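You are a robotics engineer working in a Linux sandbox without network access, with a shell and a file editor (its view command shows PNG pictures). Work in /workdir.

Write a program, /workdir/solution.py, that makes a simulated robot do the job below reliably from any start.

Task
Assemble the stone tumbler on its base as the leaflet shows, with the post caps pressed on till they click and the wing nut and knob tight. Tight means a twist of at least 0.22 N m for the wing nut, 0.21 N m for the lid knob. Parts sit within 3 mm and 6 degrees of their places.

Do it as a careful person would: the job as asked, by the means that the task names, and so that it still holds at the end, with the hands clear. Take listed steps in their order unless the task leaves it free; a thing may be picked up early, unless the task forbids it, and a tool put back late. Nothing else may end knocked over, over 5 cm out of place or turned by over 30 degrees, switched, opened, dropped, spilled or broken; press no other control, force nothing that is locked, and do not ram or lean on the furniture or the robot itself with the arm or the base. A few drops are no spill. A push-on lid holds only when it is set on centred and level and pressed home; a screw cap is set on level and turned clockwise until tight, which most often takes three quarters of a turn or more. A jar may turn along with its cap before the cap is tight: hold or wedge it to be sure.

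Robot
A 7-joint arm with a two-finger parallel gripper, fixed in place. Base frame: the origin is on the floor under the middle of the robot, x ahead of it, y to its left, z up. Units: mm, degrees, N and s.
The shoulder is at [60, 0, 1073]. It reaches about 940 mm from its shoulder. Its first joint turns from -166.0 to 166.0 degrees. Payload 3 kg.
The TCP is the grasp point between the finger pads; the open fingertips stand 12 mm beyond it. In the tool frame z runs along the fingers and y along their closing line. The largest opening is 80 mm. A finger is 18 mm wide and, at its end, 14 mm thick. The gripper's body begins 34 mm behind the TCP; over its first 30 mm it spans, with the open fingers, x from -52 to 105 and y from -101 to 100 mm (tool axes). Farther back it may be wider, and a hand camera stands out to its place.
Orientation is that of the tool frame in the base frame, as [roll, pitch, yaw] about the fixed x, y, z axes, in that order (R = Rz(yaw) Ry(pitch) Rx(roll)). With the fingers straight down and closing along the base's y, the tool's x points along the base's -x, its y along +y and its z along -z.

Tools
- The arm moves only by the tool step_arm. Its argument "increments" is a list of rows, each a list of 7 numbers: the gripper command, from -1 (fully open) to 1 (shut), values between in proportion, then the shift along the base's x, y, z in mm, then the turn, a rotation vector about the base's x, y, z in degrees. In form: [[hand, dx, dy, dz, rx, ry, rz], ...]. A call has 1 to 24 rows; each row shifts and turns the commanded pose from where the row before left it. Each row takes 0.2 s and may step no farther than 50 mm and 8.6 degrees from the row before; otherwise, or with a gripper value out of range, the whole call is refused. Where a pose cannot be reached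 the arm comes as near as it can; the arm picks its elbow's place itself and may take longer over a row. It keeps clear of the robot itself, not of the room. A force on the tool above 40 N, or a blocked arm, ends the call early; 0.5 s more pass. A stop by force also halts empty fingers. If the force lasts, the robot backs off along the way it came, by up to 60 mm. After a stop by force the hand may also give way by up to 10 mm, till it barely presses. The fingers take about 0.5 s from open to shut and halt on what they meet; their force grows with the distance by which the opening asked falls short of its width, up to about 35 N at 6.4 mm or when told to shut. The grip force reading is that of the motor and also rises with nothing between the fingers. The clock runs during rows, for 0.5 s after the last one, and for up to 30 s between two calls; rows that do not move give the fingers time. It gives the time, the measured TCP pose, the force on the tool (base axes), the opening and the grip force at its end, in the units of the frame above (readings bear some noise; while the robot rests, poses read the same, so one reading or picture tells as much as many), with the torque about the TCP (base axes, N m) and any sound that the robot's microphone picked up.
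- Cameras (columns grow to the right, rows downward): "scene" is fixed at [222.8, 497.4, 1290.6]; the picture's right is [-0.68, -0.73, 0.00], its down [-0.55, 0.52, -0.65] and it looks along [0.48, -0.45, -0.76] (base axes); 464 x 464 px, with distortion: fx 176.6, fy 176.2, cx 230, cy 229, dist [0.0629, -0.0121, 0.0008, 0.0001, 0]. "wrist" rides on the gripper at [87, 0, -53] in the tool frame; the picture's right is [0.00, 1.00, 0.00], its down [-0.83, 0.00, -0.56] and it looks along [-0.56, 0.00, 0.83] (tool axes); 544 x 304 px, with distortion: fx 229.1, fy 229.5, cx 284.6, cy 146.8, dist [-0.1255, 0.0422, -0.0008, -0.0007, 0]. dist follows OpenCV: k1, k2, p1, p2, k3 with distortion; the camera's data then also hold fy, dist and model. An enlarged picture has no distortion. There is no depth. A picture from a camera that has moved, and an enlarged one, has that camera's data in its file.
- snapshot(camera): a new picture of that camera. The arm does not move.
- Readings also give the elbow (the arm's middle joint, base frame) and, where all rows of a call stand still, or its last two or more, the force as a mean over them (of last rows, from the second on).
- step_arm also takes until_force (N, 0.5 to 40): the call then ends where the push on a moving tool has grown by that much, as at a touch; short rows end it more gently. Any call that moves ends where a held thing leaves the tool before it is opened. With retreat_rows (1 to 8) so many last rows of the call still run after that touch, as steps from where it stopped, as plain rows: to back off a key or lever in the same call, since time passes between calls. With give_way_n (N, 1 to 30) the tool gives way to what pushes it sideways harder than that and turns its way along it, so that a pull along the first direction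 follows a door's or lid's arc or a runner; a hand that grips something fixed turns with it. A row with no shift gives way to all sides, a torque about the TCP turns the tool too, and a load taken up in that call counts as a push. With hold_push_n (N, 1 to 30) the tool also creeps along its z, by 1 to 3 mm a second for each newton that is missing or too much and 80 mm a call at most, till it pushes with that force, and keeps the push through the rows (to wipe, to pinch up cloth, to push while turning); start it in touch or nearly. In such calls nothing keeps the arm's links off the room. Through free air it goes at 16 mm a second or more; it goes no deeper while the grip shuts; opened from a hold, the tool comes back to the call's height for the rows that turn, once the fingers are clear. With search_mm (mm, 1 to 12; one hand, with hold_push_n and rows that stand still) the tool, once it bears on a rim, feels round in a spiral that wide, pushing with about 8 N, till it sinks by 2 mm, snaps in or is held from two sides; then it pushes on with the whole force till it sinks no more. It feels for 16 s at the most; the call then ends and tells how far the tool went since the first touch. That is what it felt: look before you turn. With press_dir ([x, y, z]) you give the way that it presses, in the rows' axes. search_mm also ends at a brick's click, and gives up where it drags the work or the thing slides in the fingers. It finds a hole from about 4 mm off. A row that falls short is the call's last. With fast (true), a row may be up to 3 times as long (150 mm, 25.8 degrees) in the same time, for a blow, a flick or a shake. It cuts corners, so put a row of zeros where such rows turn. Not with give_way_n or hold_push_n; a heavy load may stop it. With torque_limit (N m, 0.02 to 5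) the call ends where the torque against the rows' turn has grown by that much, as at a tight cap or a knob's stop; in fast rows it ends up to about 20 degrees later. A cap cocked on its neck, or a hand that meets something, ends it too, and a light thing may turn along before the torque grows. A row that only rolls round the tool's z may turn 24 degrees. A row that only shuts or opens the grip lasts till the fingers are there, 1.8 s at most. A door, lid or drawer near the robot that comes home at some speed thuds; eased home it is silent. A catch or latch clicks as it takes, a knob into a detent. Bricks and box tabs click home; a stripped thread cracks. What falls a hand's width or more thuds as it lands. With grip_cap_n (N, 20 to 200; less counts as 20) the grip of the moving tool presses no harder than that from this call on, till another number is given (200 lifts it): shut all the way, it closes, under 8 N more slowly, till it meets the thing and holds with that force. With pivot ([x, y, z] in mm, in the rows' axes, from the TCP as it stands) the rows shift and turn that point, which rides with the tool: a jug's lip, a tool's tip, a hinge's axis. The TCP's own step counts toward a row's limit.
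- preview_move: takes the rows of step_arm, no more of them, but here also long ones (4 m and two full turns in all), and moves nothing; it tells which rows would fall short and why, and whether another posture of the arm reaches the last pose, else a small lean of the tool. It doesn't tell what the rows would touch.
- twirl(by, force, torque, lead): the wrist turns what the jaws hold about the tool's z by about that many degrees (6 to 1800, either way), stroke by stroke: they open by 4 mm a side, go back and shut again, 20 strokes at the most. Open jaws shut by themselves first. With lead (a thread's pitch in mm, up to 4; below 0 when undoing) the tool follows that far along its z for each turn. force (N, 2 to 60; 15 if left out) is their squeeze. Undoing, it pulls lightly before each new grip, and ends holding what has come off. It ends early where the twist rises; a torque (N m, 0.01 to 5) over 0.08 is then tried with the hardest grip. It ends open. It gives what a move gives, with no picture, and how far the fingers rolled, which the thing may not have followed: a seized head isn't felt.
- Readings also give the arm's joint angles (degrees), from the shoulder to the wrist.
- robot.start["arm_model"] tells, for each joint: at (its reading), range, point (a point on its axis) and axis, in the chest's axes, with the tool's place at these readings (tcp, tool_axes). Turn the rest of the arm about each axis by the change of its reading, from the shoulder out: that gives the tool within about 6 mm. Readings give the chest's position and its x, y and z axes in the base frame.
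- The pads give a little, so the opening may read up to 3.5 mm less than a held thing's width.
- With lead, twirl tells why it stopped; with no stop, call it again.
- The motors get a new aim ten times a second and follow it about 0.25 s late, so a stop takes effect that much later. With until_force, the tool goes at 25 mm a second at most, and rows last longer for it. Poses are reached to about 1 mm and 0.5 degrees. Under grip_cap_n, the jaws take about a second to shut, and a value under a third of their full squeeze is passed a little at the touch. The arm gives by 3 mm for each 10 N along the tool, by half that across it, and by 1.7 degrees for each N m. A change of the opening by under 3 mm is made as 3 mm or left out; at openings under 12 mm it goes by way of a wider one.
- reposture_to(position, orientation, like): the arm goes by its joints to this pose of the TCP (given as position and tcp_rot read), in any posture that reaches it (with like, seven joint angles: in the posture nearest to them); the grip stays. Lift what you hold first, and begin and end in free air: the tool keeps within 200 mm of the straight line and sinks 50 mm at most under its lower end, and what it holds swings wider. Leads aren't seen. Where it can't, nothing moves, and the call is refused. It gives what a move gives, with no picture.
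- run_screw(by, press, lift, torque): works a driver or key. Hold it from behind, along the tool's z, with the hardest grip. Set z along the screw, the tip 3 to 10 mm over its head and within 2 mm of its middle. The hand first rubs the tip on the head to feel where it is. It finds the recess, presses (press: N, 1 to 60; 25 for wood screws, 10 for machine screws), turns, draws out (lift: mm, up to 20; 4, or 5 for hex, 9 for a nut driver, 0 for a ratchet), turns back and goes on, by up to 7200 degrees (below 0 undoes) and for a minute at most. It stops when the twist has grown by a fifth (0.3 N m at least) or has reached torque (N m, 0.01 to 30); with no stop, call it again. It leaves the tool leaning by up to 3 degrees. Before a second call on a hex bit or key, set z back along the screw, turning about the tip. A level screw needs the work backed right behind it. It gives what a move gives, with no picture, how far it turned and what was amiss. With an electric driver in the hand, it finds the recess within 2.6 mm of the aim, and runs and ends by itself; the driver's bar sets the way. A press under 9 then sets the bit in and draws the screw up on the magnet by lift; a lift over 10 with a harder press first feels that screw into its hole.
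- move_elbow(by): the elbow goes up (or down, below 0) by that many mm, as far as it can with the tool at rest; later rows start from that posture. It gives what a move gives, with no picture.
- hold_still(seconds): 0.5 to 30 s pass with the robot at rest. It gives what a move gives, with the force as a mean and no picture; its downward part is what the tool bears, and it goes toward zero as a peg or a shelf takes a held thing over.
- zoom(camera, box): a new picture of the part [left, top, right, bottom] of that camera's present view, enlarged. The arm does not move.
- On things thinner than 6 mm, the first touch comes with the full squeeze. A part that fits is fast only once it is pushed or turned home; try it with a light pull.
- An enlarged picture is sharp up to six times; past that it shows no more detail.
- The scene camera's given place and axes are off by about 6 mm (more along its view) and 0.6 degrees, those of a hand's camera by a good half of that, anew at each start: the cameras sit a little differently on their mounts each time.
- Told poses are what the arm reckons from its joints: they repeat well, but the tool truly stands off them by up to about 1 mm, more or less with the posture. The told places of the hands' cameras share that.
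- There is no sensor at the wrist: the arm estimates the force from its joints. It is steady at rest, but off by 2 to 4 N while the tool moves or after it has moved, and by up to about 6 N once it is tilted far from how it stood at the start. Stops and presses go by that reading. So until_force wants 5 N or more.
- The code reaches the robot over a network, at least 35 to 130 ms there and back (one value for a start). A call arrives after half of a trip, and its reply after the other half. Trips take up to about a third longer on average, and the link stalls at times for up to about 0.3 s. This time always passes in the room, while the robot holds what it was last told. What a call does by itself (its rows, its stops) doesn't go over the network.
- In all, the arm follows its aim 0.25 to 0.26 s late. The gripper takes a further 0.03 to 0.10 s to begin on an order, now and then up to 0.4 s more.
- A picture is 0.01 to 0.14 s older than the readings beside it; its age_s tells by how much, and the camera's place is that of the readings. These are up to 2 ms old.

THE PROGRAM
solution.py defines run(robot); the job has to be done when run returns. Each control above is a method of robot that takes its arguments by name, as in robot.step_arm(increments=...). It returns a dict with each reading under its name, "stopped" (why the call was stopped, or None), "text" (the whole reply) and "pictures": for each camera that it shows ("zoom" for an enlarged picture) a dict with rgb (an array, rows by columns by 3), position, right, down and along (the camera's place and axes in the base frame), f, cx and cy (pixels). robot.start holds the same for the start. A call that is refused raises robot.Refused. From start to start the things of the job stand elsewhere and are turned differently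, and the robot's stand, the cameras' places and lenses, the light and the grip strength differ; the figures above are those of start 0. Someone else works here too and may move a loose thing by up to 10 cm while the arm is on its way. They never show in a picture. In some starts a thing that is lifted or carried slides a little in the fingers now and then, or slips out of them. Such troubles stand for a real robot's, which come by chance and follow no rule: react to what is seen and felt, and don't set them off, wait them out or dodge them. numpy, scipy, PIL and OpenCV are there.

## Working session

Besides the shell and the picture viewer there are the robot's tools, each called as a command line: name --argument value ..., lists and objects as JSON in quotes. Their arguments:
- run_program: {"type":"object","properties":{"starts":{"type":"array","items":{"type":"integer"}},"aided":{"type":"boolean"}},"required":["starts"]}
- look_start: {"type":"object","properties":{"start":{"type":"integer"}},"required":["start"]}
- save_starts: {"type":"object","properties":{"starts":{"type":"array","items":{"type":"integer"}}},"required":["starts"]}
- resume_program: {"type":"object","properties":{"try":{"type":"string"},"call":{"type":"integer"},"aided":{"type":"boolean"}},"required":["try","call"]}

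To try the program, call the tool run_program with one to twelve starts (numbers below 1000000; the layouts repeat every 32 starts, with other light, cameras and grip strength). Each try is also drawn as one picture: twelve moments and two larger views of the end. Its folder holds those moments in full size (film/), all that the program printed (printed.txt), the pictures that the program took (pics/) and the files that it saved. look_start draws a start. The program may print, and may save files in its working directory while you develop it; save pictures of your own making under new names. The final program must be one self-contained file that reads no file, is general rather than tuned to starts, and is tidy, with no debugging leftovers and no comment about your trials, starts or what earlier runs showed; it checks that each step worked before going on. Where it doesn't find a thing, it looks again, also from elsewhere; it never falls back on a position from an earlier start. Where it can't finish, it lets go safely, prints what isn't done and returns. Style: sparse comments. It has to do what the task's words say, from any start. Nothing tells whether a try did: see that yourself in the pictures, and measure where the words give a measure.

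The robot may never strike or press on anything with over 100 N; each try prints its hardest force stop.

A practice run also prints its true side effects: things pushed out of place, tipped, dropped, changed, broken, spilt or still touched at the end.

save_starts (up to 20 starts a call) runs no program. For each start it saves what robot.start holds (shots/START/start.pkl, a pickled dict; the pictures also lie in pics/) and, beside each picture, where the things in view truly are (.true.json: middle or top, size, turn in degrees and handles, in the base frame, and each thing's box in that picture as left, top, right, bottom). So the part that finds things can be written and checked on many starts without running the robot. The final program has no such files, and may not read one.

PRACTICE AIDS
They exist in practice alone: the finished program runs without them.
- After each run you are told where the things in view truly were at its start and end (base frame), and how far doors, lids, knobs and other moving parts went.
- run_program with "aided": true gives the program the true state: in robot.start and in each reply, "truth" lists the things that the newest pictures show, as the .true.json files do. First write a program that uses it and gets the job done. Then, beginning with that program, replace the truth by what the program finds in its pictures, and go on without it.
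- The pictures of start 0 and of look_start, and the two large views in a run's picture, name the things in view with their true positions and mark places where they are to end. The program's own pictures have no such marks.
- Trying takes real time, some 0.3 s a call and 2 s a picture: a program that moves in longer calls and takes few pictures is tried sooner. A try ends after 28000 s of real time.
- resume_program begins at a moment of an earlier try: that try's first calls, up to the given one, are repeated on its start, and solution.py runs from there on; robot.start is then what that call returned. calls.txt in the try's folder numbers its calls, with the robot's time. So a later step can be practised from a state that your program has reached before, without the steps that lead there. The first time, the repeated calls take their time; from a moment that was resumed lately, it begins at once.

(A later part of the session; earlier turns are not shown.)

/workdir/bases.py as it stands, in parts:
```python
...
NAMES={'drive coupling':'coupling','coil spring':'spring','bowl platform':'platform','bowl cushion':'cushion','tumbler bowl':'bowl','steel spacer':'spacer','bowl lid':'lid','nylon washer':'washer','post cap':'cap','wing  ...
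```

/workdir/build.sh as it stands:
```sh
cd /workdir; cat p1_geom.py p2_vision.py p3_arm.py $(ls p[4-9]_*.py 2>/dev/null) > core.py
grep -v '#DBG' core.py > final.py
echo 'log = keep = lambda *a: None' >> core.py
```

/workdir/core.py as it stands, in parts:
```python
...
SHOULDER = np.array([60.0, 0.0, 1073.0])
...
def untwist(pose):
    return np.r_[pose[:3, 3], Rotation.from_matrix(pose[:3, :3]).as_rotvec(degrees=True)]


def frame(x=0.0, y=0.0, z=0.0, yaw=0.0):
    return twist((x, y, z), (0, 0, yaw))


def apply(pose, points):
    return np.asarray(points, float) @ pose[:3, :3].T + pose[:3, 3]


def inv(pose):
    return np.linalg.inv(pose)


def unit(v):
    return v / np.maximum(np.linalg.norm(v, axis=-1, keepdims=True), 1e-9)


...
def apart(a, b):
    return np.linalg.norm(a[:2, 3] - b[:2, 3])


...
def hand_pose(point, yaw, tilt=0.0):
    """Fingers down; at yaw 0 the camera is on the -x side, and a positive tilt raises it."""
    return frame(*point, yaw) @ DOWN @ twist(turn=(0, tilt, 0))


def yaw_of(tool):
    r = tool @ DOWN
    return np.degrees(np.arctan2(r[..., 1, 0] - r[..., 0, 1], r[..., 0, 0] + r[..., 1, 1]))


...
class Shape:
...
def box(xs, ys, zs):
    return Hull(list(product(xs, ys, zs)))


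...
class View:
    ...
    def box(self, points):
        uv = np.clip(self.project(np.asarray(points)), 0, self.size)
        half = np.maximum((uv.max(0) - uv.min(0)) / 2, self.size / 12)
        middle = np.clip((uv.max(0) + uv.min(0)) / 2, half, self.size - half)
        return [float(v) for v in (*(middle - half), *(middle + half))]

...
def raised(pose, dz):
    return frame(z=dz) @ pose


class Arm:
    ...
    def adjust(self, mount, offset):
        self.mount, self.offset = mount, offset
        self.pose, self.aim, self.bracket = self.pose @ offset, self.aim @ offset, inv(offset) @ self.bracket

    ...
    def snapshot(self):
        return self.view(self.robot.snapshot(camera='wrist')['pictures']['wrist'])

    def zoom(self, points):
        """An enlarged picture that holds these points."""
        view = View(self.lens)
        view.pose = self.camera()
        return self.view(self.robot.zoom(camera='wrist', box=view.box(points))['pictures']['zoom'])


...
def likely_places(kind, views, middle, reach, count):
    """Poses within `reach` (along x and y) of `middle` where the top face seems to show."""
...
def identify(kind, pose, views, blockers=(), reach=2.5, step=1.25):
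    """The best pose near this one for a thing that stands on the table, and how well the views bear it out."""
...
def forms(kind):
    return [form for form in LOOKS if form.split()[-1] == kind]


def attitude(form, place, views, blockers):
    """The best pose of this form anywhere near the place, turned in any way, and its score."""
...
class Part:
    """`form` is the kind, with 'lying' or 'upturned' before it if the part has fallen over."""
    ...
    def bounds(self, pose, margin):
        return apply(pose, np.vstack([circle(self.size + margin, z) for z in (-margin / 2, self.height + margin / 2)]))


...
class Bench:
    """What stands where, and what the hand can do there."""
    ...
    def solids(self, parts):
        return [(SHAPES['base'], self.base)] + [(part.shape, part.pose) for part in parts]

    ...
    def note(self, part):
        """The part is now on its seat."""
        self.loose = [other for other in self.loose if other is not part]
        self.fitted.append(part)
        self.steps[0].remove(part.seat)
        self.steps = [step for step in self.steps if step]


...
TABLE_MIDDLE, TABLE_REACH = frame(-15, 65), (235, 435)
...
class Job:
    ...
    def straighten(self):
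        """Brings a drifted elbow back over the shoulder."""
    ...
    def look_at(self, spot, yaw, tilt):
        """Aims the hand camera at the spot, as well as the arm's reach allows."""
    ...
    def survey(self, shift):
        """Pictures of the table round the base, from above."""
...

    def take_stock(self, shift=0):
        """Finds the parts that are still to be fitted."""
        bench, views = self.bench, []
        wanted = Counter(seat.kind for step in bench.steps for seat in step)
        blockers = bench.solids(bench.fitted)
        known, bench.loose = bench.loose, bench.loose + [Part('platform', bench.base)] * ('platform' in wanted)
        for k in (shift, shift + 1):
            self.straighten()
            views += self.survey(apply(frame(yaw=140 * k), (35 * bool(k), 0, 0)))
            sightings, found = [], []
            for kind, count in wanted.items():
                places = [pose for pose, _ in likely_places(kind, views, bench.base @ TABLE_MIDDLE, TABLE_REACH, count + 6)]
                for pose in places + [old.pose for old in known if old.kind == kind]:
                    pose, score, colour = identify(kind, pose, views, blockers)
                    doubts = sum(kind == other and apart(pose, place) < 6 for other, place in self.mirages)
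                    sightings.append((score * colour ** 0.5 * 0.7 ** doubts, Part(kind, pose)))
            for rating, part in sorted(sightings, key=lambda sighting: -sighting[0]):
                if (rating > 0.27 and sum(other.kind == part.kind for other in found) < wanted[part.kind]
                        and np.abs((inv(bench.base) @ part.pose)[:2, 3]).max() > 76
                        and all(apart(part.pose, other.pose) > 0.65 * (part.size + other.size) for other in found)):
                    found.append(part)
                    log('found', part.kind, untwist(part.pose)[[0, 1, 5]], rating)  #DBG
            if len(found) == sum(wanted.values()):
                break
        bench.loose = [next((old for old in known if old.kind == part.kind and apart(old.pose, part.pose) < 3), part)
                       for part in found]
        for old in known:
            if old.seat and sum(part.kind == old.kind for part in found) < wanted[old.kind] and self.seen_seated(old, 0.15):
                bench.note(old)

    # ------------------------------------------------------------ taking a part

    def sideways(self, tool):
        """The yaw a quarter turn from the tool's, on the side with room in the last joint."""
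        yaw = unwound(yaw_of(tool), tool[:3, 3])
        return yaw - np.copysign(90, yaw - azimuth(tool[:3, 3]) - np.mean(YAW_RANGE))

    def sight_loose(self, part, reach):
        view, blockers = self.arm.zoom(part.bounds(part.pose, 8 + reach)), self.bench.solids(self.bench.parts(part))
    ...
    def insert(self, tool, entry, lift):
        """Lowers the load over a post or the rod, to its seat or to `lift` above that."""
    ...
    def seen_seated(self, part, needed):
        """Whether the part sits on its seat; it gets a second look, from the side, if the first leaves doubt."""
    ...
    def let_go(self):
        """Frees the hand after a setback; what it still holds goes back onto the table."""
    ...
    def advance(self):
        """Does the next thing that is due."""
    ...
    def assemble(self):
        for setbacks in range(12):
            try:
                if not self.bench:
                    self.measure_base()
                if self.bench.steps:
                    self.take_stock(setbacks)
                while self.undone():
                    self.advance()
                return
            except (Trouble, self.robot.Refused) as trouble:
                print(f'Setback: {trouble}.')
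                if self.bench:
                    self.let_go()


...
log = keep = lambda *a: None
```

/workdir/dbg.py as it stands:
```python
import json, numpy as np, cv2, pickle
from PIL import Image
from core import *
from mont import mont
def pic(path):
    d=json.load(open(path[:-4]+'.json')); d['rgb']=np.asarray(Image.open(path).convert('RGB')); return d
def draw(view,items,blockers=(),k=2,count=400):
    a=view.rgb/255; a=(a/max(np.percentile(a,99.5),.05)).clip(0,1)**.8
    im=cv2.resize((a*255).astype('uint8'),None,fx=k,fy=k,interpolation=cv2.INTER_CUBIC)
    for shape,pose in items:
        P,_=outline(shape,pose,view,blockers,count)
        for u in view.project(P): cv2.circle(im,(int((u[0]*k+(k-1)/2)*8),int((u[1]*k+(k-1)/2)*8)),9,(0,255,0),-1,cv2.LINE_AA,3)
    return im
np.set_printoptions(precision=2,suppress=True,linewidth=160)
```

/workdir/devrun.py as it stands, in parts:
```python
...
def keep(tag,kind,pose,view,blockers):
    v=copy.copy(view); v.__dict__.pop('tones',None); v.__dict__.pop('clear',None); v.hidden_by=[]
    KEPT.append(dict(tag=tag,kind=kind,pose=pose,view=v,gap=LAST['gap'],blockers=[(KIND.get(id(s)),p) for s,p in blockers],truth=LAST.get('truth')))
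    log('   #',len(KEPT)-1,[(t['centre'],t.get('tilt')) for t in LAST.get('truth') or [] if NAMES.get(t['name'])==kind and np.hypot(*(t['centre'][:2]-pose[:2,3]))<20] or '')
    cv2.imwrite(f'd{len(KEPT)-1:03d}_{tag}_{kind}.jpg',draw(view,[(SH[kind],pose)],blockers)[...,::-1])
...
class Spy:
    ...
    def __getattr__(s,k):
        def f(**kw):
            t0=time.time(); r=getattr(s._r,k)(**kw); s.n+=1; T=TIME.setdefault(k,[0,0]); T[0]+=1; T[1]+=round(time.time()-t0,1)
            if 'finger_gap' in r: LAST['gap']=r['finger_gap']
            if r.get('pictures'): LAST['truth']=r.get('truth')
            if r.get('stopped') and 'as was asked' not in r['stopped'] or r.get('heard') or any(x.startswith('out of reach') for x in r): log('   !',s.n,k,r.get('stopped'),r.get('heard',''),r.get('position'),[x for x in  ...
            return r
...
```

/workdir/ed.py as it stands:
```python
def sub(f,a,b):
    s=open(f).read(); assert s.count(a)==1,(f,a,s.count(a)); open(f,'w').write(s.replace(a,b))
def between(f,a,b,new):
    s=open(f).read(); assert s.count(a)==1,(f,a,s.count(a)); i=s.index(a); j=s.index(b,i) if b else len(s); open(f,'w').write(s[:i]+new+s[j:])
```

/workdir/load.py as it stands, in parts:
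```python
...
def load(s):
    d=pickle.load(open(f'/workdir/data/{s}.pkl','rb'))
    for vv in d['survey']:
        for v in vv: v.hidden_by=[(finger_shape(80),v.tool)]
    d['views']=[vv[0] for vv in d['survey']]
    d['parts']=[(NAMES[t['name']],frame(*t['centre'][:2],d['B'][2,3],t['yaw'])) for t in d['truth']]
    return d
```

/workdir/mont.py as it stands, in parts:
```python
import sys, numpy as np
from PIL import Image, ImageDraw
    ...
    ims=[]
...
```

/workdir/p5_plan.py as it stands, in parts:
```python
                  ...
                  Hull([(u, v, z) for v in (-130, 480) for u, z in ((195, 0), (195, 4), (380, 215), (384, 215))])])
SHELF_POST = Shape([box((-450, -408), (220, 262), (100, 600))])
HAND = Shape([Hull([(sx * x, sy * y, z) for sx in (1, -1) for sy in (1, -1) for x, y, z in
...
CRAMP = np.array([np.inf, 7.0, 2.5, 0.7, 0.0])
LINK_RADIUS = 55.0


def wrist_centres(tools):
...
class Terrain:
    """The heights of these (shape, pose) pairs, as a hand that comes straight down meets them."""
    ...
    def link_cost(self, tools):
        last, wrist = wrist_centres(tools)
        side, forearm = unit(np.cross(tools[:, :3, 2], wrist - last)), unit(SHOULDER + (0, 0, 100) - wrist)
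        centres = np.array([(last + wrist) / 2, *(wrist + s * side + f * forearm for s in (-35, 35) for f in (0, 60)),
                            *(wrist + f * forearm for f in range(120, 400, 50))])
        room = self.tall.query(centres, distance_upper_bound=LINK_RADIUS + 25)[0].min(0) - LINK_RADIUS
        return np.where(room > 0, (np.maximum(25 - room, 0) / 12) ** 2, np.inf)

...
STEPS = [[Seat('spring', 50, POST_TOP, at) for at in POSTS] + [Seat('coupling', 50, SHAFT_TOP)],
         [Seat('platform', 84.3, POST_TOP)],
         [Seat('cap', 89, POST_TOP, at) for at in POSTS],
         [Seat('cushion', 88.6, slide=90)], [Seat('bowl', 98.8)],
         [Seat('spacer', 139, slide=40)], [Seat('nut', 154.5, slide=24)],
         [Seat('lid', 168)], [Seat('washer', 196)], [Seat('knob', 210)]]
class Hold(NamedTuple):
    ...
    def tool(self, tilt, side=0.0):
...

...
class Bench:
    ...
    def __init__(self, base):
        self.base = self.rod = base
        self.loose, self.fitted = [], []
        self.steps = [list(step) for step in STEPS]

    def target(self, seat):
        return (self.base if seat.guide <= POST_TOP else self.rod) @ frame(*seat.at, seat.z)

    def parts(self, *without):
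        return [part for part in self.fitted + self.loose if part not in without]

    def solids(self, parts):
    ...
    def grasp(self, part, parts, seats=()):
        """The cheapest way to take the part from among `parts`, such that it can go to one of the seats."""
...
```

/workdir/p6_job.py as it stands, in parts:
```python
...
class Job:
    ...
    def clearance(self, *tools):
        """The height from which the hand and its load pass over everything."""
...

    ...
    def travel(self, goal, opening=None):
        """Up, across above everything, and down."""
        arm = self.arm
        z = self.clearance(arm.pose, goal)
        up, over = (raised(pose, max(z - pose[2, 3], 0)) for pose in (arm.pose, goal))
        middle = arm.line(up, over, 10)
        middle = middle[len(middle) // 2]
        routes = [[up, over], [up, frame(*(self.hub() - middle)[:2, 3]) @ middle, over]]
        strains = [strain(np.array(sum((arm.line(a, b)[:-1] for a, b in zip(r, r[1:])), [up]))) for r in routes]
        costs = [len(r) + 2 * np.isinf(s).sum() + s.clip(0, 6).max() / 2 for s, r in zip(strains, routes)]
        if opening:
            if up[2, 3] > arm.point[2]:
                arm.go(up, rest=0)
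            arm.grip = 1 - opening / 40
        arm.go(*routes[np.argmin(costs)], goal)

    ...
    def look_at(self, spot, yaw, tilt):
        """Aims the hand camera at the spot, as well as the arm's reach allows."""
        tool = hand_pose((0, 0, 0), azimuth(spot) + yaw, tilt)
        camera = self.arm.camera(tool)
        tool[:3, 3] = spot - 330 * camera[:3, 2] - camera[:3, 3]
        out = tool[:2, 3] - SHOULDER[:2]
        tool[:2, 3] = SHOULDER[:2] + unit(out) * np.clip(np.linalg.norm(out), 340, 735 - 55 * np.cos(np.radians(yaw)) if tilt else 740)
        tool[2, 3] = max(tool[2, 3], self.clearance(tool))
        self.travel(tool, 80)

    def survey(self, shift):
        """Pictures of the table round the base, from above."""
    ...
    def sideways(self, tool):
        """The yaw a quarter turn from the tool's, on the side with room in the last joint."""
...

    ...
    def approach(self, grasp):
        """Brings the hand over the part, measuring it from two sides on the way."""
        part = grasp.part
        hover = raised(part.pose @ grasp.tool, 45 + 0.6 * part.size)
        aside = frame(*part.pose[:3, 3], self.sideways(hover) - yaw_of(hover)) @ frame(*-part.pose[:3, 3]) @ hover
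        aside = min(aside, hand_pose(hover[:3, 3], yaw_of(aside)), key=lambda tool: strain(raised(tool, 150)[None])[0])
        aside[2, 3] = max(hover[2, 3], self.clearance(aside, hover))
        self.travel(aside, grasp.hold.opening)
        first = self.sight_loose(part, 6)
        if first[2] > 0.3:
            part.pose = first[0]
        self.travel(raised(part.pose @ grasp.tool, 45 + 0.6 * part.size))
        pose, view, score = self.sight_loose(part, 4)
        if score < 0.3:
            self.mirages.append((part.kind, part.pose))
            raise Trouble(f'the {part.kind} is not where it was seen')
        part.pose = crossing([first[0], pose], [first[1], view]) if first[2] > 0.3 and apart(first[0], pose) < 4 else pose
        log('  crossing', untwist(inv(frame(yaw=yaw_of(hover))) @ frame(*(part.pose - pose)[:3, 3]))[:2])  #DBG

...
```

```bash
cd /workdir; cat > /tmp/e.py <<'E'
import sys; sys.path.insert(0,'/workdir')
from ed import *
f='p6_job.py'
between(f,"    def take_stock(self, shift=0):","    # ------------------------------------------------------------ taking a part",'''    def sightings(self, kind, count, views, known):
        """Ratings and parts for the places where this kind seems to be; it is searched for if some have gone."""
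        bench = self.bench

        def sighting(form, place):
            pose, score, colour = identify(form, place, views, bench.solids(bench.fitted))
            doubts = sum(kind == other and apart(pose, mirage) < 6 for other, mirage in self.mirages)
            return score * colour ** 0.5 * 0.7 ** doubts, Part(form, pose)

        seen = [sighting(old.form, old.pose) for old in known if old.kind == kind]
        if sum(rating > 0.45 for rating, _ in seen) < count:
            seen += [sighting(form, place) for form in (forms(kind) if known else [kind])
                     for place, _ in likely_places(form, views, bench.base @ TABLE_MIDDLE, TABLE_REACH, count + 6)]
        return seen

    def inspect(self, part):
        """Looks at a part from three sides to see how it lies; None if it isn't there."""
        views, blockers = [], self.bench.solids(self.bench.fitted)
        for yaw, tilt in ((180, 25), (90, 0), (-90, 0)):
            self.look_at(apply(part.pose, (0, 0, 10)), yaw, tilt)
            views.append(self.arm.zoom(part.bounds(part.pose, 18)))
        matches = [(*attitude(form, part.pose, views, blockers), form) for form in forms(part.kind)]
        pose, score, form = max(matches, key=lambda match: match[1] * (1.12 if 'upturned' in match[2] else 1))
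        log('inspect', untwist(pose)[[0, 1, 5]], *[f'{m[2]} {m[1]:.2f}' for m in matches])  #DBG
        for view in views: keep('inspect', form, pose, view, blockers)  #DBG
        return Part(form, pose) if score > 0.36 else None

    def take_stock(self, attempt):
        """Finds the parts that are still to be fitted."""
        bench, views, known, inspected = self.bench, [], self.bench.loose, []
        wanted = Counter(seat.kind for step in bench.steps for seat in step)
        bench.loose = known + [Part('platform', bench.base)] * ('platform' in wanted)

        def confirmed(part):
            for old in known:
                if old.form == part.form and apart(old.pose, part.pose) < 3:
                    return old
            if not known or forms(part.kind) == [part.kind]:
                return part
            for earlier, result in inspected:
                if earlier.kind == part.kind and apart(earlier.pose, part.pose) < 12:
                    return result
            inspected.append((part, self.inspect(part)))
            return inspected[-1][1]

        def free(part):
            return (np.abs((inv(bench.base) @ part.pose)[:2, 3]).max() > 76 and
                    all(apart(part.pose, other.pose) > 0.6 * (part.size + other.size) for other in found))

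        for k in (attempt, attempt + 1):
            self.straighten()
            views += self.survey(apply(frame(yaw=140 * k), (35 * bool(k), 0, 0)))
            seen, found = [s for kind, count in wanted.items() for s in self.sightings(kind, count, views, known)], []
            for rating, part in sorted(seen, key=lambda sighting: -sighting[0]):
                if rating > 0.27 and sum(other.kind == part.kind for other in found) < wanted[part.kind] and free(part):
                    if (part := confirmed(part)) and free(part):
                        found.append(part)
                        log('found', part.form, untwist(part.pose)[[0, 1, 5]], rating)  #DBG
            if len(found) == sum(wanted.values()):
                break
        bench.loose = found
        for old in known:
            if old.seat and sum(part.kind == old.kind for part in found) < wanted[old.kind] and self.seen_seated(old, 0.15):
                bench.note(old)

''')
sub(f,"for setbacks in range(12):","for attempt in range(20):")
sub(f,"self.take_stock(setbacks)","self.take_stock(attempt)")
E
python3 /tmp/e.py; sh build.sh
cat > exp.py <<'E'
import core, devrun, pickle, copy
from core import *
from devrun import log, keep
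from bases import NAMES
def main(robot):
    r=robot.hold_still(seconds=0.5); r['pictures']={**robot.snapshot(camera='wrist')['pictures'],**robot.snapshot(camera='scene')['pictures']}; robot.start=r
    job=Job(robot); a=job.arm
    d=pickle.load(open('/workdir/runs/039_start9/exp.pkl','rb'))
    a.adjust(d['mount'],d['offset']); b=job.bench=Bench(d['base'])
    b.loose=[Part(k,p) for k,p,dn in d['loose'] if not dn]
    for n in range(9):
        try:
            job.take_stock(n)
            if not any(p.fallen for p in b.loose): break
            job.advance()
        except Trouble as e:
            log('trouble',e); job.let_go()
            r=robot.snapshot(camera='wrist'); log('  truth',[(NAMES[t['name']],t['centre'],t.get('tilt')) for t in r['truth'] if t.get('tilt')])
def run(robot): devrun.run(robot,main)
E
python3 -c "import exp"; tail -2 runs/039_start9/calls.txt
```

```text
298 623.0 s step_arm
299 623.1 s zoom
```

resume_program --try "039_start9" --call 215 --aided true

```text
start 9: the program ran to its end; ended at 1711 s after 402 calls; force stops 0; side effects: none; picture: runs/040_start9/film.png
truly, at the start (base frame, mm): drive coupling middle [295.0, 412.0, 746.0], turned -101.0 degrees; coil spring middle [415.0, 452.0, 747.0], turned -10.0 degrees; coil spring middle [471.0, 518.0, 747.0], turned 24.0 degrees; coil spring middle [429.0, 645.0, 747.0], turned -152.0 degrees; coil spring middle [319.0, 297.0, 747.0], turned -78.0 degrees; bowl platform middle [573.0, 447.0, 794.0], turned -34.0 degrees; bowl cushion middle [399.0, 725.0, 735.0], turned -145.0 degrees; tumbler bowl middle [191.0, 837.0, 767.0], turned -119.0 degrees; steel spacer middle [261.0, 369.0, 735.0], turned -36.0 degrees; bowl lid middle [39.0, 679.0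, 744.0], turned 24.0 degrees; nylon washer middle [429.0, 293.0, 735.0], turned 35.0 degrees; post cap middle [128.0, 568.0, 740.0], turned -145.0 degrees; post cap middle [194.0, 476.0, 740.0], turned 28.0 degrees; post cap middle [350.0, 438.0, 740.0], turned 127.0 degrees; post cap middle [293.0, 334.0, 740.0], turned -93.0 degrees; wing nut middle [452.0, 356.0, 739.0], turned 85.0 degrees
truly, at the end (base frame, mm): drive coupling middle [97.0, 532.0, 744.0], turned 84.0 degrees; coil spring middle [415.0, 452.0, 747.0], turned -10.0 degrees; coil spring middle [471.0, 518.0, 747.0], turned 24.0 degrees; coil spring middle [429.0, 645.0, 747.0], turned -152.0 degrees; coil spring middle [434.0, 224.0, 739.0], turned -116.0 degrees; bowl platform middle [573.0, 447.0, 794.0], turned -34.0 degrees; bowl cushion middle [399.0, 725.0, 735.0], turned -145.0 degrees; tumbler bowl middle [191.0, 837.0, 767.0], turned -119.0 degrees; steel spacer middle [157.0, 479.0, 744.0], turned 13.0 degrees; bowl lid middle [39.0, 679.0, 744.0], turned 24.0 degrees; nylon washer middle [413.0, 299.0, 742.0], turned 7.0 degrees; post cap middle [199.0, 425.0, 739.0], turned -161.0 degrees; post cap middle [351.0, 323.0, 739.0], turned 60.0 degrees; post cap middle [350.0, 438.0, 740.0], turned 127.0 degrees; post cap middle [293.0, 334.0, 740.0], turned -93.0 degrees; wing nut middle [432.0, 406.0, 739.0], turned 89.0 degrees
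```

```bash
cd /workdir; grep -v '#' runs/040_start9/log.txt | head -70 | cut -c1-200; tail -1 runs/040_start9/log.txt; grep trouble runs/040_start9/log.txt
```

```text
found cap [292.46 334.72  45.1 ] 0.89
found cap [349.74 438.23  45.1 ] 0.86
found cushion [399.27 725.23  45.1 ] 0.80
inspect [198.95 425.35 -65.02] cap 0.40 lying cap 0.81 upturned cap 0.35
found lying cap [198.95 425.35 -65.02] 0.79
found lid [ 40.14 679.01  45.1 ] 0.78
found spring [415.12 452.49  45.1 ] 0.74
inspect [350.11 322.75 -21.79] cap 0.59 lying cap 0.89 upturned cap 0.42
found lying cap [350.11 322.75 -21.79] 0.74
found bowl [190.13 838.01  45.1 ] 0.70
found spring [429.82 644.31  45.1 ] 0.70
inspect [509.89 275.73  45.1 ] knob 0.83 lying knob 0.48 upturned knob 0.89
found upturned knob [509.89 275.73  45.1 ] 0.67
found spring [471.58 517.99  45.1 ] 0.65
found platform [572.99 446.21  56.01] 0.59
   ! 51 step_arm stopped in row 24: the arm was blocked (forearm on something outside); the commanded pose is now the measured one  [13.7, 534.2, 965.7] []
trouble the arm stopped on its way: stopped in row 24: the arm was blocked (forearm on something outside); the commanded pose is now the measured one
  truth [('coupling', [97.0, 532.0, 744.0], 90), ('spring', [434.0, 224.0, 739.0], 90), ('spacer', [157.0, 479.0, 744.0], 90), ('washer', [413.0, 299.0, 742.0], 90), ('cap', [199.0, 425.0, 739.0], 87)
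found cap [292.46 334.72  45.1 ] 0.89
found cap [349.74 438.23  45.1 ] 0.84
inspect [350.27 322.7  -21.79] cap 0.60 lying cap 0.87 upturned cap 0.41
found lying cap [350.27 322.7  -21.79] 0.80
inspect [509.15 274.99  45.1 ] knob 0.83 lying knob 0.48 upturned knob 0.89
found upturned knob [509.15 274.99  45.1 ] 0.79
inspect [198.41 425.1  -65.02] cap 0.46 lying cap 0.80 upturned cap 0.34
found lying cap [198.41 425.1  -65.02] 0.79
found lid [ 40.14 679.01  45.1 ] 0.79
found cushion [399.27 725.23  45.1 ] 0.77
found spring [415.12 452.49  45.1 ] 0.72
found bowl [190.13 838.01  45.1 ] 0.72
found spring [429.82 644.31  45.1 ] 0.68
found spring [471.58 517.99  45.1 ] 0.62
   ! 102 step_arm stopped in row 2: the arm was blocked (forearm on something outside); the commanded pose is now the measured one  [12.9, 534.6, 964.1] []
trouble the arm stopped on its way: stopped in row 2: the arm was blocked (forearm on something outside); the commanded pose is now the measured one
  truth [('coupling', [97.0, 532.0, 744.0], 90), ('spring', [434.0, 224.0, 739.0], 90), ('spacer', [157.0, 479.0, 744.0], 90), ('washer', [413.0, 299.0, 742.0], 90), ('cap', [199.0, 425.0, 739.0], 87)
found cap [349.74 438.23  45.1 ] 0.86
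found cap [292.46 334.72  45.1 ] 0.85
found cushion [399.27 725.23  45.1 ] 0.78
inspect [198.41 425.1  -65.02] cap 0.46 lying cap 0.81 upturned cap 0.35
found lying cap [198.41 425.1  -65.02] 0.77
inspect [350.16 323.03 -21.79] cap 0.61 lying cap 0.88 upturned cap 0.41
found lying cap [350.16 323.03 -21.79] 0.71
found spring [429.82 644.31  45.1 ] 0.67
found lid [ 40.14 679.01  45.1 ] 0.65
found spring [471.58 517.99  45.1 ] 0.65
found platform [572.99 446.21  56.01] 0.59
   ! 144 step_arm stopped in row 24: the arm was blocked; the commanded pose is now the measured one  [12.5, 533.8, 967.1] []
trouble the arm stopped on its way: stopped in row 24: the arm was blocked; the commanded pose is now the measured one
  truth [('coupling', [97.0, 532.0, 744.0], 90), ('spring', [434.0, 224.0, 739.0], 90), ('spacer', [157.0, 479.0, 744.0], 90), ('washer', [413.0, 299.0, 742.0], 90), ('cap', [199.0, 425.0, 739.0], 87)
found cap [292.46 334.72  45.1 ] 0.89
found cap [349.74 438.23  45.1 ] 0.84
found lid [ 40.14 679.01  45.1 ] 0.81
inspect [198.16 425.64 -65.02] cap 0.47 lying cap 0.80 upturned cap 0.36
found lying cap [198.16 425.64 -65.02] 0.79
found cushion [399.27 725.23  45.1 ] 0.77
found spring [415.12 452.49  45.1 ] 0.73
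found spring [471.58 517.99  45.1 ] 0.72
inspect [510.   275.84  45.1 ] knob 0.84 lying knob 0.50 upturned knob 0.89
found upturned knob [510.   275.84  45.1 ] 0.68
found spring [429.82 644.31  45.1 ] 0.67
inspect [350.09 322.69 -23.9 ] cap 0.61 lying cap 0.88 upturned cap 0.45
found lying cap [350.09 322.69 -23.9 ] 0.62
   ! 194 step_arm stopped in row 24: the arm was blocked (forearm on something outside); the commanded pose is now the measured one  [13.1, 533.8, 963.9] []
trouble the arm stopped on its way: stopped in row 24: the arm was blocked (forearm on something outside); the commanded pose is now the measured one
  truth [('coupling', [97.0, 532.0, 744.0], 90), ('spring', [434.0, 224.0, 739.0], 90), ('spacer', [157.0, 479.0, 744.0], 90), ('washer', [413.0, 299.0, 742.0], 90), ('cap', [199.0, 425.0, 739.0], 87)
found cap [292.46 334.72  45.1 ] 0.89
found cap [349.74 438.23  45.1 ] 0.82
inspect [509.11 275.02  45.1 ] knob 0.88 lying knob 0.48 upturned knob 0.89
found upturned knob [509.11 275.02  45.1 ] 0.79
found cushion [399.27 725.23  45.1 ] 0.79
real 1084 {'hold_still': [1, 0.4], 'snapshot': [75, 39.80000000000001], 'step_arm': [241, 475.4000000000002], 'zoom': [85, 40.899999999999984]}
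trouble the arm stopped on its way: stopped in row 24: the arm was blocked (forearm on something outside); the commanded pose is now the measured one
trouble the arm stopped on its way: stopped in row 2: the arm was blocked (forearm on something outside); the commanded pose is now the measured one
trouble the arm stopped on its way: stopped in row 24: the arm was blocked; the commanded pose is now the measured one
trouble the arm stopped on its way: stopped in row 24: the arm was blocked (forearm on something outside); the commanded pose is now the measured one
trouble the arm stopped on its way: stopped in row 24: the arm was blocked (forearm on something outside); the commanded pose is now the measured one
trouble the arm stopped on its way: stopped in row 3: the arm was blocked; the commanded pose is now the measured one
trouble the arm stopped on its way: stopped in row 24: the arm was blocked (forearm on something outside); the commanded pose is now the measured one
trouble the arm stopped on its way: stopped in row 24: the arm was blocked (forearm on something outside); the commanded pose is now the measured one
trouble the arm stopped on its way: stopped in row 2: the arm was blocked (forearm on something outside); the commanded pose is now the measured one
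```

```bash
cd /workdir; ls runs/040_start9/film; sed -n '44,54p' runs/040_start9/calls.txt; grep -c . runs/040_start9/calls.txt; python3 mont.py 2 900 shots/9/pics/*scene.png runs/040_start9/film/$(ls runs/040_start9/film | tail -1); python3 -c "
import pickle,numpy as np
d=pickle.load(open('runs/039_start9/exp.pkl','rb'));print(d['base'][:3,3]); s=pickle.load(open('shots/9/start.pkl','rb'))['pictures']['scene']; print({k:v for k,v in s.items() if k!='rgb'})"
```

```text
00_0s.png
01_49s.png
02_116s.png
03_197s.png
04_272s.png
05_380s.png
06_536s.png
07_773s.png
08_1021s.png
09_1286s.png
10_1528s.png
11_1711s.png
44 109.5 s zoom
45 111.1 s step_arm
46 113.6 s step_arm
47 114.6 s step_arm
48 115.6 s step_arm
49 117.1 s step_arm
50 117.2 s zoom
51 124.3 s step_arm
52 125.2 s step_arm
53 125.3 s zoom
54 128.8 s step_arm
617
[334.46457577 582.28036408 729.5486667 ]
{'position': array([  52.9,  650.3, 1289.9]), 'right': array([ 0.1248, -0.9922,  0.    ]), 'down': array([-0.8583, -0.108 , -0.5017]), 'along': array([ 0.4978,  0.0626, -0.865 ]), 'f': 151.1, 'cx': 230.0, 'cy': 229.0, 'fy': 150.8, 'dist': array([ 0.0629, -0.0121,  0.0008,  0.0001,  0.    ]), 'model': 'radial', 'age_s': 0.046}
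```

View /workdir/v.png

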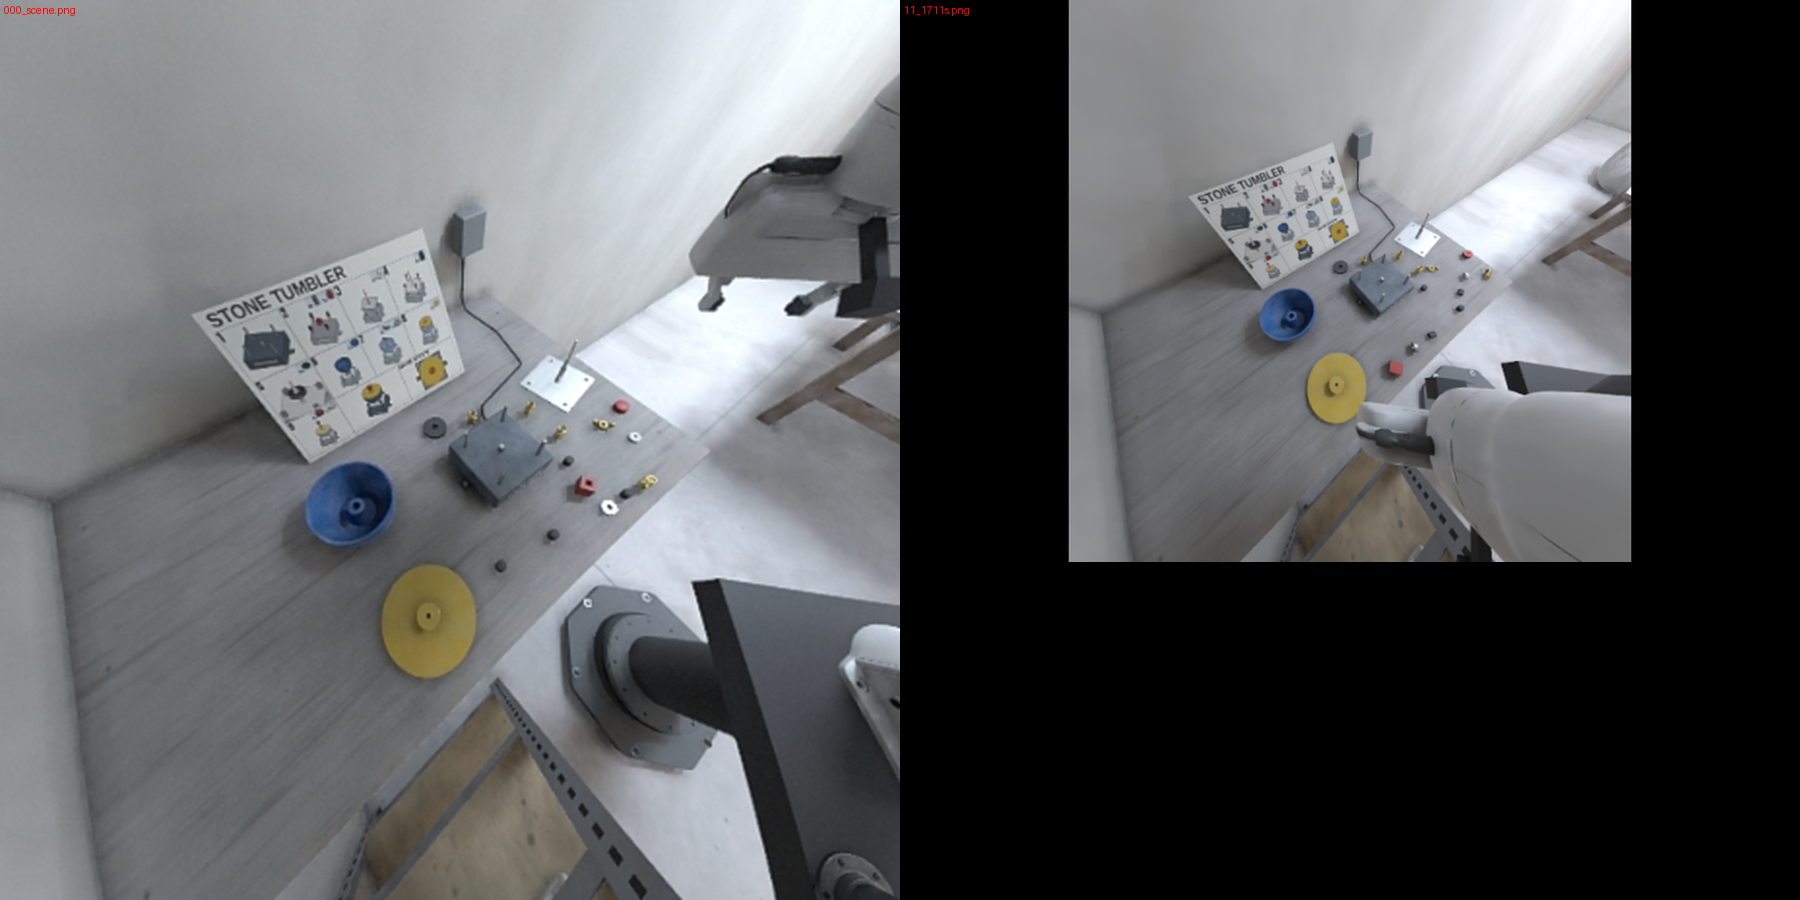

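```bash
cd /workdir; cat bases.py | head -20; cat > /tmp/a.py <<'E'
import sys; sys.path.insert(0,'/workdir')
from dbg import *
import bases,glob
from bases import NAMES
B=[v for k,v in vars(bases).items() if isinstance(v,(dict,list)) and len(v)==16][0]
for s in range(16):
    b=B[s]; base=frame(b[0],b[1],730,b[2]); T={}
    for f in glob.glob(f'shots/{s}/pics/*.true.json'):
        j=json.load(open(f)); j=j if isinstance(j,list) else j.get('things',j)
        for t in j: T[(t['name'],tuple(t['centre']))]=t
    post=apply(base,(-408,220,0))[:2]-SHOULDER[:2]; out=[]
    for (n,c) in T:
        d=unit(np.array(c[:2])-SHOULDER[:2]); r=np.linalg.norm(np.array(c[:2])-SHOULDER[:2]); out.append((round(d[0]*post[1]-d[1]*post[0]),NAMES[n],round(r-88-d@post)))
    st=apply(base,(-120,250,0))[:2]-SHOULDER[:2]; d=unit(st)
    print(s,apply(inv(base),SHOULDER)[:2].round(),'post r',np.linalg.norm(post).round(),sorted(out)[:3],'station',round(d[0]*post[1]-d[1]*post[0]))
E
python3 /tmp/a.py
```

```text
BASES={0:(597,225,0),1:(654,-190,-45),2:(600,329,0),3:(672,-160,-45),4:(600,221,0),5:(594,224,0),6:(645,317,0),7:(591,365,0),8:(600,338,0),9:(345,575,45),10:(660,335,0),11:(675,242,0),12:(261,572,45),13:(648,215,0),14:(495,326,0),15:(705,116,0)}
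NAMES={'drive coupling':'coupling','coil spring':'spring','bowl platform':'platform','bowl cushion':'cushion','tumbler bowl':'bowl','steel spacer':'spacer','bowl lid':'lid','nylon washer':'washer','post cap':'cap','wing nut':'nut','lid knob':'knob'}
0 [-537. -225.] post r 463.0 [(191, 'lid', 86), (252, 'bowl', 283), (261, 'spring', 49)] station 197
1 [-554. -286.] post r 526.0 [(189, 'lid', 132), (281, 'spring', 145), (305, 'coupling', -12)] station 205
2 [-540. -329.] post r 565.0 [(196, 'lid', 60), (243, 'spring', -106), (256, 'cap', -32)] station 216
3 [-546. -320.] post r 557.0 [(245, 'lid', 93), (254, 'cap', -52), (294, 'spring', -55)] station 213
4 [-540. -221.] post r 460.0 [(184, 'lid', 88), (232, 'bowl', 347), (266, 'spring', 83)] station 195
5 [-534. -224.] post r 462.0 [(153, 'lid', 157), (247, 'washer', -1), (263, 'spring', 103)] station 197
6 [-585. -317.] post r 565.0 [(151, 'lid', 157), (256, 'cap', 71), (270, 'bowl', 270)] station 204
7 [-531. -365.] post r 598.0 [(200, 'lid', 46), (292, 'nut', -155), (312, 'bowl', 256)] station 223
8 [-540. -338.] post r 573.0 [(157, 'lid', 77), (260, 'spring', 12), (270, 'bowl', 296)] station 217
9 [-608. -205.] post r 470.0 [(145, 'lid', 145), (210, 'cap', 64), (226, 'bowl', 347)] station 174
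10 [-600. -335.] post r 587.0 [(154, 'lid', 139), (173, 'spacer', -40), (280, 'nut', 31)] station 204
11 [-615. -242.] post r 506.0 [(164, 'lid', 150), (265, 'bowl', 338), (302, 'nut', 47)] station 182
12 [-547. -262.] post r 502.0 [(215, 'lid', 134), (277, 'bowl', 353), (281, 'cap', 88)] station 202
13 [-588. -215.] post r 471.0 [(135, 'lid', 207), (216, 'spring', 12), (223, 'spring', 129)] station 182
14 [-435. -326.] post r 547.0 [(260, 'lid', 118), (275, 'spacer', -135), (323, 'cap', -20)] station 238
15 [-645. -116.] post r 411.0 [(130, 'lid', 118), (181, 'cap', 238), (208, 'bowl', 344)] station 140
```

```bash
cd /workdir; cat > /tmp/e.py <<'E'
import sys; sys.path.insert(0,'/workdir')
from ed import *
f='p5_plan.py'
sub(f,"SHELF_POST = Shape([box((-450, -408), (220, 262), (100, 600))])","SHELF_POST = Shape([box((-450, -398), (210, 262), (100, 600))])")
sub(f,'''        side, forearm = unit(np.cross(tools[:, :3, 2], wrist - last)), unit(SHOULDER + (0, 0, 100) - wrist)
        centres = np.array([(last + wrist) / 2, *(wrist + s * side + f * forearm for s in (-35, 35) for f in (0, 60)),
                            *(wrist + f * forearm for f in range(120, 400, 50))])
''','''        left, forearm = unit(np.cross(tools[:, :3, 2], wrist - last)), unit(SHOULDER + (0, 0, 100) - wrist)
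        centres = np.array([(last + wrist) / 2, *(wrist + back * forearm + aside * left for back, aside in FOREARM)])
''')
sub(f,"LINK_RADIUS = 55.0\n","LINK_RADIUS = 55.0\nFOREARM = [(0, -5), (0, 35), (0, 75), (50, 72), (100, 62), (150, 45), (200, 22), *product(range(50, 400, 50), [0])]\n")
sub(f,'''        self.steps = [list(step) for step in STEPS]

''','''        self.steps = [list(step) for step in STEPS]
        self.shelf = Terrain([(SHELF_POST, base)], base)

    def strain(self, tools):
        """Costs of poses above the table's things."""
        return strain(tools) + self.shelf.link_cost(tools)

''')
f='p6_job.py'
sub(f,"strains = [strain(np.array(","strains = [self.bench.strain(np.array(")
sub(f,'''        tool[2, 3] = max(tool[2, 3], self.clearance(tool))
        self.travel(tool, 80)
''','''        tool[2, 3] = max(tool[2, 3], self.clearance(tool))
        tools = np.array([frame(*SHOULDER, -2 * k) @ frame(*-SHOULDER) @ tool for k in range(15)])
        self.travel(tools[(self.bench.strain(tools) + 0.1 * np.arange(15)).argmin()], 80)
''')
between(f,"        aside = frame(*part.pose[:3, 3], self.sideways(hover)","        first = self.sight_loose",'''        yaw = self.sideways(hover)
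        asides = [frame(*part.pose[:3, 3], yaw - yaw_of(hover)) @ frame(*-part.pose[:3, 3]) @ hover,
                  *(hand_pose(hover[:3, 3], yaw, tilt) for tilt in (0, 20, -15))]
        asides = np.array([raised(tool, max(self.clearance(tool, hover) - tool[2, 3], 0)) for tool in asides])
        self.travel(asides[(self.bench.strain(asides) + (0, 0.1, 0.3, 0.5)).argmin()], grasp.hold.opening)
''')
sub('exp.py',"    for n in range(9):","    b.steps=[s for s in b.steps if s[0].kind!='spacer']; b.fitted.append(Part('lying spacer',frame(157,479,729.5,102)))\n    last=None\n    for n in range(8):")
sub('exp.py',"log('trouble',e); job.let_go()","log('trouble',e,a.reply['t']); job.let_go()\n            if 'blocked' in str(e): break")
sub('devrun.py',"r.get('position'),[x","r.get('position'),r.get('joint angles'),[x")
E
python3 /tmp/e.py; sh build.sh; time python3 t10.py
```

```text
0 8s 
1 7s 
3 10s MOVE bowl[ 70. 217.]r833 c5->[-106.  379.]
5 10s 
6 9s 
9 9s MOVE cushion[147.  55.]r800 c2->[-133. -188.]
11 9s MOVE bowl[ 71. 208.]r857 c8->[ 44. 269.]
14 10s MOVE knob[-207. -343.]r233 c5->[  -4. -320.]
15 10s MOVE bowl[ 78. 200.]r787 c4->[-66. 399.]
real	1m23.196s
user	2m40.946s
sys	0m2.916s
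```

resume_program --try "039_start9" --call 215 --aided true

```text
start 9: the program ran to its end; ended at 1565 s after 432 calls; force stops 1, the hardest at 40 N; side effects: none; picture: runs/041_start9/film.png
truly, at the start (base frame, mm): drive coupling middle [295.0, 412.0, 746.0], turned -101.0 degrees; coil spring middle [415.0, 452.0, 747.0], turned -10.0 degrees; coil spring middle [471.0, 518.0, 747.0], turned 24.0 degrees; coil spring middle [429.0, 645.0, 747.0], turned -152.0 degrees; coil spring middle [319.0, 297.0, 747.0], turned -78.0 degrees; bowl platform middle [573.0, 447.0, 794.0], turned -34.0 degrees; bowl cushion middle [399.0, 725.0, 735.0], turned -145.0 degrees; tumbler bowl middle [191.0, 837.0, 767.0], turned -119.0 degrees; steel spacer middle [261.0, 369.0, 735.0], turned -36.0 degrees; bowl lid middle [39.0, 679.0, 744.0], turned 24.0 degrees; nylon washer middle [429.0, 293.0, 735.0], turned 35.0 degrees; post cap middle [128.0, 568.0, 740.0], turned -145.0 degrees; post cap middle [194.0, 476.0, 740.0], turned 28.0 degrees; post cap middle [350.0, 438.0, 740.0], turned 127.0 degrees; post cap middle [293.0, 334.0, 740.0], turned -93.0 degrees; wing nut middle [452.0, 356.0, 739.0], turned 85.0 degrees
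truly, at the end (base frame, mm): drive coupling middle [91.0, 544.0, 746.0], turned -93.0 degrees; coil spring middle [415.0, 452.0, 747.0], turned -10.0 degrees; coil spring middle [471.0, 518.0, 747.0], turned 24.0 degrees; coil spring middle [429.0, 645.0, 747.0], turned -152.0 degrees; bowl platform middle [576.0, 450.0, 794.0], turned -33.0 degrees; bowl cushion middle [399.0, 725.0, 735.0], turned -145.0 degrees; tumbler bowl middle [191.0, 837.0, 767.0], turned -119.0 degrees; steel spacer middle [157.0, 479.0, 744.0], turned 13.0 degrees; bowl lid middle [39.0, 679.0, 744.0], turned 24.0 degrees; post cap middle [350.0, 438.0, 740.0], turned 127.0 degrees; post cap middle [293.0, 334.0, 740.0], turned -93.0 degrees; lid knob middle [183.0, 413.0, 739.0], turned -34.0 degrees
```

```bash
cd /workdir; grep -E 'GRASP|inspect|!|trouble|truth|gap|real|Error|File' runs/041_start9/log.txt | cut -c1-220
```

```text
inspect [198.95 425.35 -65.02] cap 0.40 lying cap 0.81 upturned cap 0.34
inspect [349.85 322.94 -21.79] cap 0.61 lying cap 0.90 upturned cap 0.42
inspect [508.62 275.3   45.1 ] knob 0.83 lying knob 0.49 upturned knob 0.88
inspect [432.77 224.29 153.1 ] spring 0.28 lying spring 0.69
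inspect [ 98.26 532.3   82.56] coupling 0.37 lying coupling 0.90
inspect [433.19 405.67  90.1 ] nut 0.81 lying nut 0.22 upturned nut 0.47
inspect [646.32 474.9   56.59] washer 0.27 lying washer 0.35
inspect [412.55 299.84  95.59] washer 0.40 lying washer 0.75
GRASP cap 1.04 tilt 30.00 cap@[ -67. -272.] TABLE 690.60
   ! 92 step_arm stopped in row 9: the force on the tool passed its limit at 40 N (the readings are from after the stop); the commanded pose is now the measured one  [200.2, 426.5, 745.0] [84.4, 28.1, -11.3, 138.6, 112.5
  gap 16.80 [-1.29  1.88 -0.75]
trouble the cap had fallen over 731.60
  truth [('coupling', [97.0, 532.0, 744.0], 90), ('spring', [434.0, 224.0, 739.0], 90), ('spacer', [157.0, 479.0, 744.0], 90), ('washer', [413.0, 299.0, 742.0], 90), ('cap', [351.0, 323.0, 739.0], 87)]
inspect [479.87 341.23  45.1 ] cap 0.95 lying cap 0.60 upturned cap 0.73
inspect [432.58 224.9  153.1 ] spring 0.32 lying spring 0.57
GRASP knob 0.02 tilt 45.00 knob@[-204.  -40.] TABLE 840.00
  gap 31.30 [2.34 0.56 0.72]
trouble the knob had fallen over 885.50
  truth [('coupling', [97.0, 532.0, 744.0], 90), ('spring', [434.0, 224.0, 739.0], 90), ('spacer', [157.0, 479.0, 744.0], 90), ('washer', [413.0, 299.0, 742.0], 90), ('cap', [351.0, 323.0, 739.0], 87)]
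inspect [188.49 412.79  45.1 ] knob 0.89 lying knob 0.47 upturned knob 0.89
GRASP cap 1.02 tilt 30.00 cap@[-147. -182.] TABLE 948.40
  gap 17.00 [-0.58  1.46 -0.42]
trouble the cap had fallen over 986.70
  truth [('coupling', [97.0, 532.0, 744.0], 90), ('spring', [434.0, 224.0, 739.0], 90), ('spacer', [157.0, 479.0, 744.0], 90), ('washer', [413.0, 299.0, 742.0], 90)]
inspect [362.4  348.88  45.1 ] cap 0.95 lying cap 0.61 upturned cap 0.73
GRASP knob 0.02 tilt 45.00 knob@[-204.  -40.] TABLE 1058.30
  gap 31.30 [2.16 1.92 0.74]
trouble the knob had fallen over 1101.80
  truth [('coupling', [97.0, 532.0, 744.0], 90), ('spring', [434.0, 224.0, 739.0], 90), ('spacer', [157.0, 479.0, 744.0], 90), ('washer', [413.0, 299.0, 742.0], 90)]
inspect [186.67 421.66  45.1 ] knob 0.90 lying knob 0.47 upturned knob 0.88
GRASP knob 0.07 tilt 45.00 knob@[-204.  -40.] TABLE 1174.30
  gap 30.90 [-0.23  0.66  0.52]
   ! 289 step_arm None  [217.7, 410.1, 792.5] [133.8, 36.3, -60.8, 150.1, -51.4, -4.6, 118.8] ['out of reach, approached as far as the arm can']
trouble the arm stopped on its way: out of reach, approached as far as the arm can 1207.30
   ! 290 step_arm None  [217.8, 410.2, 890.3] [163.8, 7.1, -93.1, 152.9, -61.1, 20.3, 113.3] ['out of reach, approached as far as the arm can']
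  truth [('coupling', [97.0, 532.0, 744.0], 90), ('spring', [434.0, 224.0, 739.0], 90), ('spacer', [157.0, 479.0, 744.0], 90), ('washer', [413.0, 299.0, 742.0], 90)]
GRASP coupling 0.01 tilt 45.00 coupling@[-198.  147.] TABLE 1260.60
  gap 27.70 [1.23 1.6  2.72]
trouble the coupling had fallen over 1298.00
  truth [('spring', [434.0, 224.0, 739.0], 90), ('spacer', [157.0, 479.0, 744.0], 90), ('washer', [413.0, 299.0, 742.0], 90)]
inspect [ 91.5  544.46  86.33] coupling 0.92 lying coupling 0.65
inspect [430.65 225.55 153.1 ] spring 0.32 lying spring 0.55
GRASP knob 0.02 tilt 45.00 knob@[-204.  -40.] TABLE 1409.90
  gap 31.50 [1.93 0.97 0.4 ]
trouble the knob had fallen over 1450.60
  truth [('spring', [434.0, 224.0, 739.0], 90), ('spacer', [157.0, 479.0, 744.0], 90), ('washer', [413.0, 299.0, 742.0], 90)]
inspect [187.59 419.82  45.1 ] knob 0.88 lying knob 0.47 upturned knob 0.89
GRASP knob 0.06 tilt 45.00 knob@[-204.  -40.] TABLE 1519.60
  gap 31.50 [0.52 1.89 1.83]
trouble the knob had fallen over 1562.60
  truth [('spring', [434.0, 224.0, 739.0], 90), ('spacer', [157.0, 479.0, 744.0], 90), ('washer', [413.0, 299.0, 742.0], 90)]
real 798 {'hold_still': [1, 0.5], 'snapshot': [74, 39.500000000000014], 'step_arm': [276, 420.70000000000005], 'zoom': [80, 37.9], 'reposture_to': [1, 1.3]}
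```

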